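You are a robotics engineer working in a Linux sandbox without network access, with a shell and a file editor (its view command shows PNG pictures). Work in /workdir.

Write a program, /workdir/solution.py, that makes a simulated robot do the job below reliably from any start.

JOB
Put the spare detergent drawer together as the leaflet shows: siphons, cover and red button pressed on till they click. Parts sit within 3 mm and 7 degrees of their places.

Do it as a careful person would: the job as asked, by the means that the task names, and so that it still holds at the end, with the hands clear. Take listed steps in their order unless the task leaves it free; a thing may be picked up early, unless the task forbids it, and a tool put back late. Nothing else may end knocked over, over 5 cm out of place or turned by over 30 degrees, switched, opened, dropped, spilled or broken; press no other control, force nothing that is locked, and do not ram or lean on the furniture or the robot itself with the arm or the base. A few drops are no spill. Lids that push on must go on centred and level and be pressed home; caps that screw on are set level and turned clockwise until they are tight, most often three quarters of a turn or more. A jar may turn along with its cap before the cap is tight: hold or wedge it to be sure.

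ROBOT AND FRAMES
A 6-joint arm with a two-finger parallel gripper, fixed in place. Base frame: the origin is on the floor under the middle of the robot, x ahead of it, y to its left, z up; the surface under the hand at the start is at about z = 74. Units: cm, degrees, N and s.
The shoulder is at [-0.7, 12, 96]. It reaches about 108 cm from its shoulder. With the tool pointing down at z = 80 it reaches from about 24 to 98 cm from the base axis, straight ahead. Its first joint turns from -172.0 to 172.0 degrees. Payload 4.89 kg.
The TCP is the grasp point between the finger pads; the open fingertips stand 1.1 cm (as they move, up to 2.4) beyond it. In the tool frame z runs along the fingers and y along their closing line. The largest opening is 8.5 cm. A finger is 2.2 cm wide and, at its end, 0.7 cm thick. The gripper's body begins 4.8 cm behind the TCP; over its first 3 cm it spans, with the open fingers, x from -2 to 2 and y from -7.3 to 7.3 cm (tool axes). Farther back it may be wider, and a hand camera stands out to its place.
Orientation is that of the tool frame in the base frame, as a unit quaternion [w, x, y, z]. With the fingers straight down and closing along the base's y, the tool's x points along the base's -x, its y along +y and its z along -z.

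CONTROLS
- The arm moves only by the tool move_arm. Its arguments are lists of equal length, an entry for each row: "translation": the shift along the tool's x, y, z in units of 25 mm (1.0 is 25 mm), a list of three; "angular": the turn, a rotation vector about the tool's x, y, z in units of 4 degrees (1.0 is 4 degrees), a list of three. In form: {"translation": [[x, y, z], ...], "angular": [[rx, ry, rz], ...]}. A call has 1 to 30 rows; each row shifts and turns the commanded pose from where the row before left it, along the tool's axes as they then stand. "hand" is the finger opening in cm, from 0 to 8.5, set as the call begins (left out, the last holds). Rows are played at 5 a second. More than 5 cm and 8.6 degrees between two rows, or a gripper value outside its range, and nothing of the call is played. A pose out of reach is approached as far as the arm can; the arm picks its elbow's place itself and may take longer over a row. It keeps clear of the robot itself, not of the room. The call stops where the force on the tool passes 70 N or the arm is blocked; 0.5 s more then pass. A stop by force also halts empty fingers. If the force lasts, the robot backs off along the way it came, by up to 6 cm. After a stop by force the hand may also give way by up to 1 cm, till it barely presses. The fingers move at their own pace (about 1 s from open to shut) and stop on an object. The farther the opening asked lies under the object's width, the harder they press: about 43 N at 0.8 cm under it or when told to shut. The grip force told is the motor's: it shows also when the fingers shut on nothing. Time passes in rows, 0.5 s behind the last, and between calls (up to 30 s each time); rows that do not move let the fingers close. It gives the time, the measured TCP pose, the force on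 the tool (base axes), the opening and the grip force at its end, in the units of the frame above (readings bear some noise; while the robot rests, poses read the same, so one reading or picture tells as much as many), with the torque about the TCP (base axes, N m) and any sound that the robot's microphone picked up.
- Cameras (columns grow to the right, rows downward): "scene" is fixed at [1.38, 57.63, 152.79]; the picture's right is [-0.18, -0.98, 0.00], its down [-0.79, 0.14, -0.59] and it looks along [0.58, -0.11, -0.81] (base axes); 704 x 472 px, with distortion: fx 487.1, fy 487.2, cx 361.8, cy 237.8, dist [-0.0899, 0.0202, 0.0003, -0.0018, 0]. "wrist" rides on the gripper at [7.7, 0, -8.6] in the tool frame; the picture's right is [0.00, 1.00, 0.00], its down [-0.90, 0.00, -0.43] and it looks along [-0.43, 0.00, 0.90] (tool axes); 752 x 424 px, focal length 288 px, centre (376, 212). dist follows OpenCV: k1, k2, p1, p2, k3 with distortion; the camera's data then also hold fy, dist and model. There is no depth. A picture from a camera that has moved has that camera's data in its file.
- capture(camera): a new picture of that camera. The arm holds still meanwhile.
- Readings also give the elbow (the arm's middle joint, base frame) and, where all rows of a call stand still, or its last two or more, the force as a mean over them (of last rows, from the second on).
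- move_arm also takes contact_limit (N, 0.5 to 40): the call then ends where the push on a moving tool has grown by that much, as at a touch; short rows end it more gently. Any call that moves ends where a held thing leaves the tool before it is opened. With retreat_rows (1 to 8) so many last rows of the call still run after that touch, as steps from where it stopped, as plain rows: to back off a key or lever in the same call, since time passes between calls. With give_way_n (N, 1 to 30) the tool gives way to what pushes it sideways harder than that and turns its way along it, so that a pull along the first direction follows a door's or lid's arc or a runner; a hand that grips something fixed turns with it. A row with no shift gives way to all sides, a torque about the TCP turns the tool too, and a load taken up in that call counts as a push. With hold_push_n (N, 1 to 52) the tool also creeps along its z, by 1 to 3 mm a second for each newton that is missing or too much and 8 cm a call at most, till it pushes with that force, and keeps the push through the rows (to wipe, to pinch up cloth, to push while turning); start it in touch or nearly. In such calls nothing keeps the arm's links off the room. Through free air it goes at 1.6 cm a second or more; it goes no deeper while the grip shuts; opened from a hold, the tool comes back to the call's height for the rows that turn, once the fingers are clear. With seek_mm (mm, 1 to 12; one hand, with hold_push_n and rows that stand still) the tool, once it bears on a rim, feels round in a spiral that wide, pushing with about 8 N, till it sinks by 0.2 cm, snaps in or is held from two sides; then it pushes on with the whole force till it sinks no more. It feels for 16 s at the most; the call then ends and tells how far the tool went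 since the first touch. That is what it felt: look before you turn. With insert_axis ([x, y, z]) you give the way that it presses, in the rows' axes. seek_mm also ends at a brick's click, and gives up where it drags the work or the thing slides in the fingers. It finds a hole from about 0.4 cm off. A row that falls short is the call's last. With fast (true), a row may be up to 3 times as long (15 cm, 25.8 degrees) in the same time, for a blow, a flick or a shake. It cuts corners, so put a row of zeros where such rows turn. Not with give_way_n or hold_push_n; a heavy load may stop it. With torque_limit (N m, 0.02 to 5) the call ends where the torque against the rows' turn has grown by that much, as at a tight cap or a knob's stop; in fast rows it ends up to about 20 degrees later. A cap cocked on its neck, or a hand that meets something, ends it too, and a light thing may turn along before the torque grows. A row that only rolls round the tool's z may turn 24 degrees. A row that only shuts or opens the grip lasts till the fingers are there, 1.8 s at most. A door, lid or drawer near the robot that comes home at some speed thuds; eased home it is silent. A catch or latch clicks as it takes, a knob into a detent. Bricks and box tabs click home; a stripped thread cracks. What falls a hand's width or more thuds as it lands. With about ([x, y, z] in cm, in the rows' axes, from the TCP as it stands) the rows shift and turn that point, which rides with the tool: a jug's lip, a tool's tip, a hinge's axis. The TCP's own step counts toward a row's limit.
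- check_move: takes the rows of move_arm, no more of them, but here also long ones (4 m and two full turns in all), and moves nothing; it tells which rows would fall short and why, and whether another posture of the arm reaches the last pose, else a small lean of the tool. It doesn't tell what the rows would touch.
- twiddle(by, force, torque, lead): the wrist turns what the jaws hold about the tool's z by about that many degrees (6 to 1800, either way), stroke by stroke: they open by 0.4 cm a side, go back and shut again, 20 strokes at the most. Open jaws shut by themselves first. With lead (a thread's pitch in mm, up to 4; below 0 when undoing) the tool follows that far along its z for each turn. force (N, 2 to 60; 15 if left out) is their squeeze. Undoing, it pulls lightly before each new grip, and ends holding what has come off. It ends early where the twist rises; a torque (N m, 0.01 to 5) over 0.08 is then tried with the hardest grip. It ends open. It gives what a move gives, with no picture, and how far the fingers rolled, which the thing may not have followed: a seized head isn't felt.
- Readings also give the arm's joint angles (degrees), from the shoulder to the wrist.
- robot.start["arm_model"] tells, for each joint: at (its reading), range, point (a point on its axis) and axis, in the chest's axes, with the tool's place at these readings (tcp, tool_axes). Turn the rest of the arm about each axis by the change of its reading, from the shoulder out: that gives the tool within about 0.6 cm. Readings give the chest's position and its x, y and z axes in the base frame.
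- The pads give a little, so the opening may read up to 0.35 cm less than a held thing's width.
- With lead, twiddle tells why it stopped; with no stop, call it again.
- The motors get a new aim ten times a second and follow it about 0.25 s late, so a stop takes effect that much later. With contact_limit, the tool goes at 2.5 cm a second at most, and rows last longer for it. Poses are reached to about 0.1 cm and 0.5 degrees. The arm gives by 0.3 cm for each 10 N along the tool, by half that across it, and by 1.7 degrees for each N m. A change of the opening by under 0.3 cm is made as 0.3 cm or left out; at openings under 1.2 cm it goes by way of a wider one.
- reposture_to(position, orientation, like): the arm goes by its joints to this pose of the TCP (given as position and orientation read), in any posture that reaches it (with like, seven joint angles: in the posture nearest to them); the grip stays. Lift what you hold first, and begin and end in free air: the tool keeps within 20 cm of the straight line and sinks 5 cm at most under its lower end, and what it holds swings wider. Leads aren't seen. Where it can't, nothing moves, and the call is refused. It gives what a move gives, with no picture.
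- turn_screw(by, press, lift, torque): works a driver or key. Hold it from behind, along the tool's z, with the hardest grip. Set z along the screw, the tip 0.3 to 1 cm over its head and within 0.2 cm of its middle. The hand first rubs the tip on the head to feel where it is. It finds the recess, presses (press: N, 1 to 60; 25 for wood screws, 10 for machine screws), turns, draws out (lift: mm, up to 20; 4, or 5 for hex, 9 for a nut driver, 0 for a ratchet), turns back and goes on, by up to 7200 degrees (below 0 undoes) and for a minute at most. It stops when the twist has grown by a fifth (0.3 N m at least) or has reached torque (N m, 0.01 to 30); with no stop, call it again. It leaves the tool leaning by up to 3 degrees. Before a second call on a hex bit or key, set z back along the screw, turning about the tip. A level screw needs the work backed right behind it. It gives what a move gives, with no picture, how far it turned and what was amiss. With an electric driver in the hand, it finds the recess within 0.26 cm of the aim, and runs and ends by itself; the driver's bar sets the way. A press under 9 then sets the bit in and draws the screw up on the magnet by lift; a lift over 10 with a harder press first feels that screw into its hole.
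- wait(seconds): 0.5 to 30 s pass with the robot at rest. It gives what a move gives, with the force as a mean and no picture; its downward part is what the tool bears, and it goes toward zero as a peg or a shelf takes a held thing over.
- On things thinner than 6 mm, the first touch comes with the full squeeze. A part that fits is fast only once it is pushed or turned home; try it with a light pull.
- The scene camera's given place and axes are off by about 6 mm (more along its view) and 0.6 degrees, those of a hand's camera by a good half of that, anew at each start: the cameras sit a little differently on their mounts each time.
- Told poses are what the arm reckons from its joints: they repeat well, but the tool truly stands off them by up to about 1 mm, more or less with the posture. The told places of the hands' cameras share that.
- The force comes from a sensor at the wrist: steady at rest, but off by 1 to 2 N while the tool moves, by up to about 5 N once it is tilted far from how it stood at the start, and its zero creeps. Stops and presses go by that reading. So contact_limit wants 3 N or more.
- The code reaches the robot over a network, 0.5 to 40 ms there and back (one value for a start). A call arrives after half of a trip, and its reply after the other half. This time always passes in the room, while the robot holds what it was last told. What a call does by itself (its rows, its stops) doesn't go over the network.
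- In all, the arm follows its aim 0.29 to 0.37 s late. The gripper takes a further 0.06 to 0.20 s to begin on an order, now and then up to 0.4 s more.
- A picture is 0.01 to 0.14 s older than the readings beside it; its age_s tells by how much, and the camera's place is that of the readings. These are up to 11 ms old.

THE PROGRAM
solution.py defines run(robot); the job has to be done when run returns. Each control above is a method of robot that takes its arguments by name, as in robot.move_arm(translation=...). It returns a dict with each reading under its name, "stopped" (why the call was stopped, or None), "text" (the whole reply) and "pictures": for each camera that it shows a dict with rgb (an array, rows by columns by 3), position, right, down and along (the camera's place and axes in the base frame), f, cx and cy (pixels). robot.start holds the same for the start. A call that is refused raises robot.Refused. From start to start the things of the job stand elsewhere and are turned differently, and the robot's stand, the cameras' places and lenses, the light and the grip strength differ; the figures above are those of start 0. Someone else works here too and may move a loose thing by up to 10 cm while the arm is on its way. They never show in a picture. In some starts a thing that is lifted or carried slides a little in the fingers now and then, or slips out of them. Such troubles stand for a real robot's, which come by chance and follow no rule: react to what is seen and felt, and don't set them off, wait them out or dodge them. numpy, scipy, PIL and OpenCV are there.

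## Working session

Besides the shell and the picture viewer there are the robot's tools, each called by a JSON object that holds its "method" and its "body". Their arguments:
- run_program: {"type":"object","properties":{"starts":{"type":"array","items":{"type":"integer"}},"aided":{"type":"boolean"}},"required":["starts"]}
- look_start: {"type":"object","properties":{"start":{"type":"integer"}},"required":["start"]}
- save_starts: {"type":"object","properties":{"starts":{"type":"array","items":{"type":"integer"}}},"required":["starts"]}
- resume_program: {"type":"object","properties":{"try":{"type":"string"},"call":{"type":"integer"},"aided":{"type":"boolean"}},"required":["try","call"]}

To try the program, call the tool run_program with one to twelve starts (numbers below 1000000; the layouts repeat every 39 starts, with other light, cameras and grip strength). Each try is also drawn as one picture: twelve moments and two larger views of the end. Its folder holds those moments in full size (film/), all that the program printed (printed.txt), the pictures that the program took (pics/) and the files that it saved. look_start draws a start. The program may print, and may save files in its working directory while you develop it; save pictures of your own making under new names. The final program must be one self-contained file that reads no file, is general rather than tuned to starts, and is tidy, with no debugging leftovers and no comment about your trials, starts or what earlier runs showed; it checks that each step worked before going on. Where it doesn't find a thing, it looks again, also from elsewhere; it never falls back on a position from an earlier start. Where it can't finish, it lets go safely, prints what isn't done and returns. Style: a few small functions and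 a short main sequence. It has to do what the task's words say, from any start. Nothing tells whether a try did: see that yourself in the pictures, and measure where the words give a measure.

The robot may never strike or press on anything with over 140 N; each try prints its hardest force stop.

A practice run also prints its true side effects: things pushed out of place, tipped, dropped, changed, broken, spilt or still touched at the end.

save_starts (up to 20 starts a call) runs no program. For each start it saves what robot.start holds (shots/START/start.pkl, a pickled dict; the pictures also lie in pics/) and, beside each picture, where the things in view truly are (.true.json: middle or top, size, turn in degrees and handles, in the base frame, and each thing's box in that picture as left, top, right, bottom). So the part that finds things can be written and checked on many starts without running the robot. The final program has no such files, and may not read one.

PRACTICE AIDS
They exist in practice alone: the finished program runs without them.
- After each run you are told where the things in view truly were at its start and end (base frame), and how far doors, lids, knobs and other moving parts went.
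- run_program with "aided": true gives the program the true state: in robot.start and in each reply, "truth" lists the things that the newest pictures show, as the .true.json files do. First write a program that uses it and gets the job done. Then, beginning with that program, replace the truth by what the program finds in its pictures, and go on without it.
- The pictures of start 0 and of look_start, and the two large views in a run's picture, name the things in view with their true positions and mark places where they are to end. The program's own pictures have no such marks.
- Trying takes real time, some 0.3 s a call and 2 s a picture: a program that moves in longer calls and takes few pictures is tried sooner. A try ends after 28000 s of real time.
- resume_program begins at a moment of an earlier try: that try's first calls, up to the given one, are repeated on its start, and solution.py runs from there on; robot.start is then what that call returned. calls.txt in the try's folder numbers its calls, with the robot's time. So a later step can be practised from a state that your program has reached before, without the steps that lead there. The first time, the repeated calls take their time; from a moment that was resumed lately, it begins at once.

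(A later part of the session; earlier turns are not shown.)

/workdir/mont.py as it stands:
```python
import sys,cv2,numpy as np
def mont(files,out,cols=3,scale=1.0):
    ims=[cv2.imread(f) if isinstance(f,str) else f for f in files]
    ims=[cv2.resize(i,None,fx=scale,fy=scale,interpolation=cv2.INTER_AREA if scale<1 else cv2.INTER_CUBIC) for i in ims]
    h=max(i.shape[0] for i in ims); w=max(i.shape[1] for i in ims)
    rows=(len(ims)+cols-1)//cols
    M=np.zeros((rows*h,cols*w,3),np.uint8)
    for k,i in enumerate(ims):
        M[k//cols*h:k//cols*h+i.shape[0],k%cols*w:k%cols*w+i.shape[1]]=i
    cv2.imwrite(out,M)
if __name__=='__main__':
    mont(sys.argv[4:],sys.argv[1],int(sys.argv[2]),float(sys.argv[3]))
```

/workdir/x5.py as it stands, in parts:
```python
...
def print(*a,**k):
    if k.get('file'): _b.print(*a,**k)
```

{"method": "run_program", "body": {"starts": [141,142,143,144,145,146,147,148,149,150,151,152]}}

```text
start 141: the program ran to its end; ended at 781 s after 359 calls; force stops 0; side effects: none; picture: runs/030_start141/film.png
truly, at the start (base frame, cm): teal liquid gate middle [56.6, 64.4, 78.0], turned -45.0 degrees; grey powder grille middle [82.1, 19.9, 78.0], turned -45.0 degrees; yellow gel insert middle [61.9, 54.4, 78.0], turned 20.0 degrees; drawer front panel middle [44.4, 42.9, 78.0], turned -79.0 degrees; blue siphon middle [67.6, 61.1, 76.0], turned -116.0 degrees; green siphon middle [72.2, 13.9, 74.9], turned 177.0 degrees; pale blue siphon cover middle [80.8, 31.7, 76.3], turned -41.0 degrees; red release button middle [94.6, 32.2, 76.3], turned 78.0 degrees; detergent drawer tub middle [70.7, 43.8, 77.4], turned -45.0 degrees; drawer work board middle [68.9, 42.1, 75.1], turned -45.0 degrees
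truly, at the end (base frame, cm): teal liquid gate middle [70.3, 48.1, 78.4], turned -45.0 degrees; grey powder grille middle [76.3, 45.0, 78.4], turned -45.0 degrees; yellow gel insert middle [63.3, 41.1, 78.4], turned -45.0 degrees; drawer front panel middle [63.5, 36.5, 78.5], turned -45.0 degrees; blue siphon middle [68.2, 37.0, 77.5], turned 150.0 degrees; green siphon middle [72.5, 41.3, 77.5], turned 92.0 degrees; pale blue siphon cover middle [70.4, 39.1, 80.4], turned -45.0 degrees; red release button middle [74.3, 52.2, 79.3], turned 135.0 degrees; detergent drawer tub middle [70.7, 43.8, 77.4], turned -45.0 degrees; drawer work board middle [68.9, 42.1, 75.1], turned -45.0 degrees; drawer leaflet middle [85.7, 65.7, 87.3], turned -45.0 degrees
siphon cover: the fingers missed the siphon cover; trying again
The drawer is put together.

start 142: the program ran to its end; ended at 1101 s after 493 calls; force stops 0; side effects: none; picture: runs/030_start142/film.png
truly, at the start (base frame, cm): teal liquid gate middle [46.0, 68.0, 78.0], turned -45.0 degrees; grey powder grille middle [71.5, 23.4, 78.0], turned -45.0 degrees; yellow gel insert middle [43.4, 60.2, 78.0], turned 57.0 degrees; drawer front panel middle [26.6, 44.6, 75.2], turned 97.0 degrees; blue siphon middle [54.8, 56.1, 76.0], turned -130.0 degrees; green siphon middle [65.0, 16.7, 74.9], turned -50.0 degrees; pale blue siphon cover middle [75.6, 31.9, 76.3], turned -146.0 degrees; red release button middle [87.5, 35.4, 76.3], turned -158.0 degrees
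truly, at the end (base frame, cm): teal liquid gate middle [59.6, 51.7, 78.4], turned -45.0 degrees; grey powder grille middle [65.7, 48.6, 78.4], turned -45.0 degrees; yellow gel insert middle [52.6, 44.7, 78.4], turned -44.0 degrees; drawer front panel middle [52.9, 40.0, 78.5], turned -45.0 degrees; blue siphon middle [57.6, 40.5, 77.5], turned 80.0 degrees; green siphon middle [61.9, 44.9, 77.5], turned 165.0 degrees; pale blue siphon cover middle [59.7, 42.7, 80.4], turned -45.0 degrees; red release button middle [63.7, 55.7, 79.3], turned 135.0 degrees; detergent drawer tub middle [60.1, 47.3, 77.4], turned -45.0 degrees; drawer work board middle [58.3, 45.6, 75.1], turned -45.0 degrees; drawer leaflet middle [82.5, 60.2, 87.3], turned -41.0 degrees
blue siphon: stopped in row 7: the held thing left the tool; the commanded pose is now the measured one; trying again
teal gate: stopped in row 7: the held thing left the tool; the commanded pose is now the measured one; trying again
front panel: stopped in row 7: the held thing left the tool; the commanded pose is now the measured one; trying again
The drawer is put together.

start 143: the program ran to its end; ended at 813 s after 376 calls; force stops 0; side effects: none; picture: runs/030_start143/film.png
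truly, at the start (base frame, cm): teal liquid gate middle [53.0, 74.9, 78.0], turned -45.0 degrees; grey powder grille middle [78.6, 30.5, 78.0], turned -45.0 degrees; yellow gel insert middle [54.4, 61.0, 78.0], turned -18.0 degrees; drawer front panel middle [39.2, 52.8, 78.0], turned 51.0 degrees; blue siphon middle [67.6, 68.6, 76.0], turned -159.0 degrees; green siphon middle [56.8, 45.6, 76.0], turned 137.0 degrees; pale blue siphon cover middle [78.1, 43.1, 76.3], turned 145.0 degrees; red release button middle [86.4, 40.3, 76.3], turned -90.0 degrees
truly, at the end (base frame, cm): teal liquid gate middle [66.7, 58.8, 78.4], turned -45.0 degrees; grey powder grille middle [72.8, 55.7, 78.4], turned -45.0 degrees; yellow gel insert middle [59.7, 51.8, 78.4], turned -45.0 degrees; drawer front panel middle [60.0, 47.2, 78.5], turned -45.0 degrees; blue siphon middle [64.6, 47.7, 77.5], turned -31.0 degrees; green siphon middle [68.9, 52.0, 77.5], turned 179.0 degrees; pale blue siphon cover middle [66.8, 49.8, 80.4], turned 135.0 degrees; red release button middle [70.8, 62.9, 79.3], turned -45.0 degrees; detergent drawer tub middle [67.1, 54.4, 77.4], turned -45.0 degrees; drawer work board middle [65.4, 52.7, 75.1], turned -45.0 degrees; drawer leaflet middle [85.7, 70.9, 87.3], turned -46.0 degrees
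grey grille: stopped in row 6: the held thing left the tool; the commanded pose is now the measured one; trying again
The drawer is put together.

start 144: the program ran to its end; ended at 1002 s after 445 calls; force stops 0; side effects: none; picture: runs/030_start144/film.png
truly, at the start (base frame, cm): teal liquid gate middle [53.1, 68.0, 78.0], turned -45.0 degrees; grey powder grille middle [78.6, 23.4, 78.0], turned -45.0 degrees; yellow gel insert middle [59.4, 62.2, 78.0], turned -45.0 degrees; drawer front panel middle [60.8, 34.3, 78.4], turned -56.0 degrees; blue siphon middle [58.6, 55.3, 76.0], turned -69.0 degrees; green siphon middle [66.1, 20.1, 74.9], turned 58.0 degrees; pale blue siphon cover middle [77.5, 33.0, 76.3], turned -142.0 degrees; red release button middle [85.6, 24.8, 76.3], turned -39.0 degrees; detergent drawer tub middle [67.1, 47.3, 77.4], turned -45.0 degrees; drawer work board middle [65.4, 45.6, 75.1], turned -45.0 degrees
truly, at the end (base frame, cm): teal liquid gate middle [66.8, 51.7, 78.4], turned -45.0 degrees; grey powder grille middle [72.7, 48.6, 78.4], turned -45.0 degrees; yellow gel insert middle [59.7, 44.7, 78.4], turned -45.0 degrees; drawer front panel middle [60.0, 40.1, 78.5], turned -45.0 degrees; blue siphon middle [64.7, 40.6, 77.5], turned -45.0 degrees; green siphon middle [69.0, 44.9, 77.5], turned -45.0 degrees; pale blue siphon cover middle [66.8, 42.7, 80.4], turned -45.0 degrees; red release button middle [70.8, 55.8, 79.3], turned -45.0 degrees; detergent drawer tub middle [67.2, 47.3, 77.4], turned -45.0 degrees; drawer work board middle [65.4, 45.6, 75.1], turned -45.0 degrees; drawer leaflet middle [82.9, 66.8, 87.3], turned -47.0 degrees
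blue siphon: stopped in row 15: the held thing left the tool; the commanded pose is now the measured one; trying again
red button: stopped in row 6: the held thing left the tool; the commanded pose is now the measured one; trying again
red button: stopped in row 6: the held thing left the tool; the commanded pose is now the measured one; trying again
front panel: stopped in row 5: the held thing left the tool; the commanded pose is now the measured one; trying again
The drawer is put together.

start 145: the program ran to its end; ended at 708 s after 329 calls; force stops 0; side effects: none; picture: runs/030_start145/film.png
truly, at the start (base frame, cm): teal liquid gate middle [46.0, 68.0, 78.0], turned -45.0 degrees; grey powder grille middle [71.5, 23.4, 78.0], turned -45.0 degrees; yellow gel insert middle [50.3, 62.1, 78.0], turned 47.0 degrees; drawer front panel middle [38.5, 54.0, 78.4], turned -45.0 degrees; blue siphon middle [41.4, 57.0, 76.0], turned -116.0 degrees; green siphon middle [50.7, 35.4, 76.0], turned 134.0 degrees; pale blue siphon cover middle [67.6, 33.4, 76.3], turned -50.0 degrees; red release button middle [77.3, 29.6, 76.3], turned -168.0 degrees; detergent drawer tub middle [60.1, 47.3, 77.4], turned -45.0 degrees; drawer work board middle [58.3, 45.6, 75.1], turned -45.0 degrees
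truly, at the end (base frame, cm): teal liquid gate middle [59.6, 51.6, 78.4], turned -45.0 degrees; grey powder grille middle [65.6, 48.6, 78.4], turned -45.0 degrees; yellow gel insert middle [52.6, 44.7, 78.4], turned -45.0 degrees; drawer front panel middle [52.9, 40.0, 78.5], turned -45.0 degrees; blue siphon middle [57.6, 40.5, 77.5], turned -164.0 degrees; green siphon middle [61.9, 44.8, 77.5], turned 138.0 degrees; pale blue siphon cover middle [59.7, 42.7, 80.4], turned -45.0 degrees; red release button middle [63.7, 55.7, 79.3], turned 135.0 degrees; detergent drawer tub middle [60.1, 47.3, 77.4], turned -45.0 degrees; drawer work board middle [58.3, 45.6, 75.1], turned -45.0 degrees; drawer leaflet middle [77.7, 64.9, 87.3], turned -45.0 degrees
The drawer is put together.

start 146: the program ran to its end; ended at 829 s after 386 calls; force stops 0; side effects: none; picture: runs/030_start146/film.png
truly, at the start (base frame, cm): teal liquid gate middle [53.1, 75.0, 78.0], turned -45.0 degrees; grey powder grille middle [78.5, 30.5, 78.0], turned -45.0 degrees; yellow gel insert middle [62.8, 67.3, 78.0], turned 83.0 degrees; drawer front panel middle [42.7, 49.9, 75.9], turned -11.0 degrees; blue siphon middle [56.3, 64.6, 76.0], turned 140.0 degrees; green siphon middle [62.6, 37.3, 75.9], turned 130.0 degrees; pale blue siphon cover middle [83.5, 42.5, 76.3], turned 51.0 degrees; red release button middle [68.4, 41.3, 76.3], turned -91.0 degrees; detergent drawer tub middle [67.1, 54.4, 77.4], turned -45.0 degrees; drawer work board middle [65.4, 52.7, 75.1], turned -45.0 degrees
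truly, at the end (base frame, cm): teal liquid gate middle [66.6, 58.8, 78.4], turned -45.0 degrees; grey powder grille middle [72.7, 55.7, 78.4], turned -46.0 degrees; yellow gel insert middle [59.6, 51.9, 78.4], turned 135.0 degrees; drawer front panel middle [59.9, 47.2, 78.5], turned -45.0 degrees; blue siphon middle [64.6, 47.7, 77.5], turned 178.0 degrees; green siphon middle [68.9, 52.0, 77.5], turned -147.0 degrees; pale blue siphon cover middle [66.8, 49.8, 80.4], turned 135.0 degrees; red release button middle [70.8, 62.9, 79.3], turned -45.0 degrees; detergent drawer tub middle [67.1, 54.5, 77.4], turned -45.0 degrees; drawer work board middle [65.4, 52.7, 75.1], turned -45.0 degrees; drawer leaflet middle [86.1, 71.1, 87.3], turned -48.0 degrees
front panel: stopped in row 7: the held thing left the tool; the commanded pose is now the measured one; trying again
front panel: stopped in row 7: the held thing left the tool; the commanded pose is now the measured one; trying again
The drawer is put together.

start 147: the program ran to its end; ended at 1063 s after 459 calls; force stops 0; side effects: none; picture: runs/030_start147/film.png
truly, at the start (base frame, cm): teal liquid gate middle [56.6, 57.3, 78.0], turned -45.0 degrees; grey powder grille middle [82.1, 12.8, 78.0], turned -45.0 degrees; yellow gel insert middle [64.8, 49.6, 78.0], turned -164.0 degrees; drawer front panel middle [39.9, 36.1, 75.8], turned -19.0 degrees; blue siphon middle [63.5, 56.8, 76.0], turned -150.0 degrees; green siphon middle [51.1, 31.0, 74.9], turned -13.0 degrees; pale blue siphon cover middle [83.8, 26.5, 76.3], turned -45.0 degrees; red release button middle [98.8, 28.2, 75.0], turned -2.0 degrees
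truly, at the end (base frame, cm): teal liquid gate middle [70.2, 41.0, 78.4], turned -45.0 degrees; grey powder grille middle [76.3, 38.0, 78.4], turned -45.0 degrees; yellow gel insert middle [63.2, 34.0, 78.4], turned 135.0 degrees; drawer front panel middle [63.5, 29.5, 78.5], turned -45.0 degrees; blue siphon middle [68.2, 29.9, 77.5], turned -89.0 degrees; green siphon middle [72.5, 34.3, 77.5], turned -23.0 degrees; pale blue siphon cover middle [70.4, 32.1, 80.4], turned -45.0 degrees; red release button middle [74.3, 45.2, 79.3], turned 135.0 degrees; detergent drawer tub middle [70.7, 36.7, 77.4], turned -45.0 degrees; drawer work board middle [68.9, 35.0, 75.1], turned -45.0 degrees; drawer leaflet middle [84.3, 58.1, 87.3], turned -50.0 degrees
front panel: the fingers missed the front panel; trying again
The drawer is put together.

start 148: the program ran to its end; ended at 1079 s after 453 calls; force stops 0; side effects: none; picture: runs/030_start148/film.png
truly, at the start (base frame, cm): teal liquid gate middle [46.0, 75.0, 78.0], turned -45.0 degrees; grey powder grille middle [71.5, 30.5, 78.0], turned -45.0 degrees; yellow gel insert middle [52.7, 66.6, 78.0], turned 8.0 degrees; drawer front panel middle [37.3, 55.2, 78.4], turned 130.0 degrees; blue siphon middle [54.2, 73.9, 76.0], turned -75.0 degrees; green siphon middle [65.5, 29.6, 76.0], turned -81.0 degrees; pale blue siphon cover middle [74.2, 40.5, 76.3], turned -48.0 degrees; red release button middle [85.1, 37.2, 76.3], turned -91.0 degrees
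truly, at the end (base frame, cm): teal liquid gate middle [59.5, 58.7, 78.4], turned -45.0 degrees; grey powder grille middle [65.6, 55.6, 78.4], turned -45.0 degrees; yellow gel insert middle [52.6, 51.7, 78.4], turned -45.0 degrees; drawer front panel middle [52.9, 47.1, 78.5], turned -45.0 degrees; blue siphon middle [57.6, 47.6, 77.5], turned -112.0 degrees; green siphon middle [61.9, 51.9, 77.5], turned -104.0 degrees; pale blue siphon cover middle [59.7, 49.8, 80.4], turned -45.0 degrees; red release button middle [63.7, 62.8, 79.3], turned -45.0 degrees; detergent drawer tub middle [60.1, 54.4, 77.4], turned -45.0 degrees; drawer work board middle [58.3, 52.7, 75.1], turned -45.0 degrees; drawer leaflet middle [76.3, 72.5, 87.3], turned -43.0 degrees
front panel: stopped in row 16: the held thing left the tool; the commanded pose is now the measured one; trying again
front panel: the front panel is not to be seen; trying again
front panel: the front panel is not to be seen; trying again
The drawer is put together.

start 149: the program ran to its end; ended at 983 s after 448 calls; force stops 0; side effects: none; picture: runs/030_start149/film.png
truly, at the start (base frame, cm): teal liquid gate middle [46.0, 75.0, 78.0], turned -45.0 degrees; grey powder grille middle [71.5, 30.5, 78.0], turned -45.0 degrees; yellow gel insert middle [43.1, 67.5, 78.0], turned -92.0 degrees; drawer front panel middle [38.5, 61.1, 78.4], turned -45.0 degrees; blue siphon middle [53.2, 71.6, 76.0], turned 43.0 degrees; green siphon middle [36.9, 49.9, 74.9], turned 2.0 degrees; pale blue siphon cover middle [73.2, 44.2, 76.3], turned -45.0 degrees; red release button middle [88.3, 40.1, 76.3], turned -82.0 degrees; drawer work board middle [58.3, 52.7, 75.1], turned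 -45.0 degrees; detergent drawer tub middle [60.0, 54.4, 77.4], turned -45.0 degrees
truly, at the end (base frame, cm): teal liquid gate middle [59.6, 58.8, 78.4], turned -45.0 degrees; grey powder grille middle [65.6, 55.7, 78.4], turned -45.0 degrees; yellow gel insert middle [52.6, 51.9, 78.4], turned -45.0 degrees; drawer front panel middle [52.9, 47.2, 78.5], turned -45.0 degrees; blue siphon middle [57.5, 47.7, 77.5], turned -172.0 degrees; green siphon middle [61.9, 52.0, 77.5], turned 136.0 degrees; pale blue siphon cover middle [59.7, 49.8, 80.4], turned -45.0 degrees; red release button middle [63.7, 62.9, 79.3], turned -45.0 degrees; detergent drawer tub middle [60.1, 54.4, 77.4], turned -45.0 degrees; drawer work board middle [58.3, 52.7, 75.1], turned -45.0 degrees; drawer leaflet middle [81.9, 67.1, 87.3], turned -48.0 degrees
siphon cover: stopped in row 7: the held thing left the tool; the commanded pose is now the measured one; trying again
teal gate: stopped in row 5: the held thing left the tool; the commanded pose is now the measured one; trying again
teal gate: stopped in row 7: the held thing left the tool; the commanded pose is now the measured one; trying again
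teal gate: stopped in row 7: the held thing left the tool; the commanded pose is now the measured one; trying again
The drawer is put together.

start 150: the program ran to its end; ended at 828 s after 398 calls; force stops 0; side effects: none; picture: runs/030_start150/film.png
truly, at the start (base frame, cm): teal liquid gate middle [63.7, 64.4, 78.0], turned -45.0 degrees; grey powder grille middle [89.2, 19.9, 78.0], turned -45.0 degrees; yellow gel insert middle [70.7, 55.9, 78.0], turned 145.0 degrees; drawer front panel middle [57.8, 42.8, 78.4], turned 24.0 degrees; blue siphon middle [65.7, 50.6, 76.0], turned -85.0 degrees; green siphon middle [79.9, 19.8, 76.0], turned -118.0 degrees; pale blue siphon cover middle [90.8, 33.6, 76.3], turned -45.0 degrees; red release button middle [93.8, 27.2, 76.3], turned -116.0 degrees
truly, at the end (base frame, cm): teal liquid gate middle [77.3, 48.1, 78.4], turned -45.0 degrees; grey powder grille middle [83.3, 45.1, 78.4], turned -45.0 degrees; yellow gel insert middle [70.2, 41.2, 78.4], turned 135.0 degrees; drawer front panel middle [70.5, 36.6, 78.5], turned -45.0 degrees; blue siphon middle [75.2, 37.0, 77.5], turned 148.0 degrees; green siphon middle [79.5, 41.4, 77.5], turned -148.0 degrees; pale blue siphon cover middle [77.4, 39.2, 80.4], turned -45.0 degrees; red release button middle [81.3, 52.3, 79.3], turned -45.0 degrees; detergent drawer tub middle [77.7, 43.8, 77.4], turned -45.0 degrees; drawer work board middle [76.0, 42.1, 75.1], turned -45.0 degrees; drawer leaflet middle [100.5, 55.2, 87.3], turned -44.0 degrees
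siphon cover: the siphon cover has moved; trying again
The drawer is put together.

start 151: the program ran to its end; ended at 765 s after 350 calls; force stops 0; side effects: none; picture: runs/030_start151/film.png
truly, at the start (base frame, cm): teal liquid gate middle [53.1, 75.0, 78.0], turned -45.0 degrees; grey powder grille middle [78.6, 30.5, 78.0], turned -45.0 degrees; yellow gel insert middle [56.6, 67.0, 78.0], turned 123.0 degrees; drawer front panel middle [50.2, 49.4, 78.4], turned 130.0 degrees; blue siphon middle [65.9, 67.6, 76.0], turned 51.0 degrees; green siphon middle [59.5, 33.3, 74.9], turned 163.0 degrees; pale blue siphon cover middle [85.3, 42.5, 76.3], turned 141.0 degrees; red release button middle [86.2, 31.5, 76.3], turned 0.0 degrees
truly, at the end (base frame, cm): teal liquid gate middle [66.7, 58.7, 78.4], turned -45.0 degrees; grey powder grille middle [72.7, 55.6, 78.4], turned -45.0 degrees; yellow gel insert middle [59.7, 51.7, 78.4], turned 135.0 degrees; drawer front panel middle [59.9, 47.1, 78.5], turned -45.0 degrees; blue siphon middle [64.6, 47.6, 77.5], turned -118.0 degrees; green siphon middle [68.9, 51.9, 77.5], turned 7.0 degrees; pale blue siphon cover middle [66.8, 49.7, 80.4], turned 135.0 degrees; red release button middle [70.8, 62.8, 79.3], turned -45.0 degrees; detergent drawer tub middle [67.1, 54.4, 77.4], turned -45.0 degrees; drawer work board middle [65.4, 52.7, 75.1], turned -45.0 degrees; drawer leaflet middle [79.1, 78.3, 87.3], turned -41.0 degrees
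green siphon: stopped in row 8: the held thing left the tool; the commanded pose is now the measured one; trying again
The drawer is put together.

start 152: the program ran to its end; ended at 738 s after 336 calls; force stops 0; side effects: none; picture: runs/030_start152/film.png
truly, at the start (base frame, cm): teal liquid gate middle [56.6, 64.4, 78.0], turned -45.0 degrees; grey powder grille middle [82.1, 19.9, 78.0], turned -45.0 degrees; yellow gel insert middle [62.9, 58.7, 78.0], turned -45.0 degrees; drawer front panel middle [45.9, 46.7, 78.4], turned -24.0 degrees; blue siphon middle [52.4, 55.2, 76.0], turned 64.0 degrees; green siphon middle [69.6, 26.1, 76.0], turned -73.0 degrees; pale blue siphon cover middle [83.8, 33.6, 76.3], turned -45.0 degrees; red release button middle [74.0, 29.3, 76.3], turned 60.0 degrees
truly, at the end (base frame, cm): teal liquid gate middle [70.2, 48.1, 78.4], turned -45.0 degrees; grey powder grille middle [76.3, 45.1, 78.4], turned -45.0 degrees; yellow gel insert middle [63.3, 41.2, 78.4], turned -45.0 degrees; drawer front panel middle [63.6, 36.6, 78.5], turned -45.0 degrees; blue siphon middle [68.2, 37.0, 77.5], turned -119.0 degrees; green siphon middle [72.5, 41.3, 77.5], turned 96.0 degrees; pale blue siphon cover middle [70.4, 39.2, 80.4], turned -45.0 degrees; red release button middle [74.4, 52.2, 79.3], turned 135.0 degrees; detergent drawer tub middle [70.7, 43.8, 77.4], turned -45.0 degrees; drawer work board middle [68.9, 42.1, 75.1], turned -45.0 degrees; drawer leaflet middle [90.3, 60.7, 87.3], turned -46.0 degrees
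The drawer is put together.
```

```bash
cd /workdir && md5sum solution.py runs/030_start152/solution.py && grep -c "left the tool" runs/030*/printed.txt | tr '\n' ' ' && python - <<'E'
import cv2,glob,numpy as np
from mont import mont
ims=[]
for r in sorted(glob.glob('runs/030*')):
    im=cv2.imread(sorted(glob.glob(r+'/pics/*_wrist.png'))[-1])[70:330,216:536].copy(); im=cv2.resize(im,None,fx=1.4,fy=1.4,interpolation=cv2.INTER_CUBIC)
    cv2.putText(im,r[-3:],(4,20),0,0.7,(0,255,255),2); ims.append(im)
mont(ims,'tmp/a.png',4,1)
# end truth as told by the run: tub, gate, grille, insert, panel, blue, green, cover, button
T={141:'70.7 43.8 70.3 48.1 76.3 45.0 63.3 41.1 63.5 36.5 68.2 37.0 72.5 41.3 70.4 39.1 74.3 52.2',
142:'60.1 47.3 59.6 51.7 65.7 48.6 52.6 44.7 52.9 40.0 57.6 40.5 61.9 44.9 59.7 42.7 63.7 55.7',
143:'67.1 54.4 66.7 58.8 72.8 55.7 59.7 51.8 60.0 47.2 64.6 47.7 68.9 52.0 66.8 49.8 70.8 62.9',
144:'67.2 47.3 66.8 51.7 72.7 48.6 59.7 44.7 60.0 40.1 64.7 40.6 69.0 44.9 66.8 42.7 70.8 55.8',
145:'60.1 47.3 59.6 51.6 65.6 48.6 52.6 44.7 52.9 40.0 57.6 40.5 61.9 44.8 59.7 42.7 63.7 55.7',
146:'67.1 54.5 66.6 58.8 72.7 55.7 59.6 51.9 59.9 47.2 64.6 47.7 68.9 52.0 66.8 49.8 70.8 62.9',
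147:'70.7 36.7 70.2 41.0 76.3 38.0 63.2 34.0 63.5 29.5 68.2 29.9 72.5 34.3 70.4 32.1 74.3 45.2',
148:'60.1 54.4 59.5 58.7 65.6 55.6 52.6 51.7 52.9 47.1 57.6 47.6 61.9 51.9 59.7 49.8 63.7 62.8',
149:'60.1 54.4 59.6 58.8 65.6 55.7 52.6 51.9 52.9 47.2 57.5 47.7 61.9 52.0 59.7 49.8 63.7 62.9',
150:'77.7 43.8 77.3 48.1 83.3 45.1 70.2 41.2 70.5 36.6 75.2 37.0 79.5 41.4 77.4 39.2 81.3 52.3',
151:'67.1 54.4 66.7 58.7 72.7 55.6 59.7 51.7 59.9 47.1 64.6 47.6 68.9 51.9 66.8 49.7 70.8 62.8',
152:'70.7 43.8 70.2 48.1 76.3 45.1 63.3 41.2 63.6 36.6 68.2 37.0 72.5 41.3 70.4 39.2 74.4 52.2'}
seat=np.array([(-.5,4.35),(5.55,1.25),(-7.45,-2.65),(-7.2,-7.25),(-2.5,-6.75),(1.8,-2.45),(-.35,-4.65),(3.6,8.4)])
print()
for s,t in T.items():
    p=np.array(t.split(),float).reshape(-1,2); print(s,'worst %.1f mm'%(10*np.linalg.norm(p[1:]-p[0]-seat,axis=1).max()),end='; ')
E
```

```text
910a70ab82287034b6f0e1b92caab618  solution.py
910a70ab82287034b6f0e1b92caab618  runs/030_start152/solution.py
runs/030_start141/printed.txt:0 runs/030_start142/printed.txt:3 runs/030_start143/printed.txt:1 runs/030_start144/printed.txt:4 runs/030_start145/printed.txt:0 runs/030_start146/printed.txt:2 runs/030_start147/printed.txt:0 runs/030_start148/printed.txt:1 runs/030_start149/printed.txt:4 runs/030_start150/printed.txt:0 runs/030_start151/printed.txt:1 runs/030_start152/printed.txt:0 
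141 worst 1.1 mm; 142 worst 0.7 mm; 143 worst 1.6 mm; 144 worst 1.1 mm; 145 worst 0.7 mm; 146 worst 1.0 mm; 147 worst 1.0 mm; 148 worst 1.1 mm; 149 worst 1.6 mm; 150 worst 1.1 mm; 151 worst 1.1 mm; 152 worst 1.1 mm; 
```

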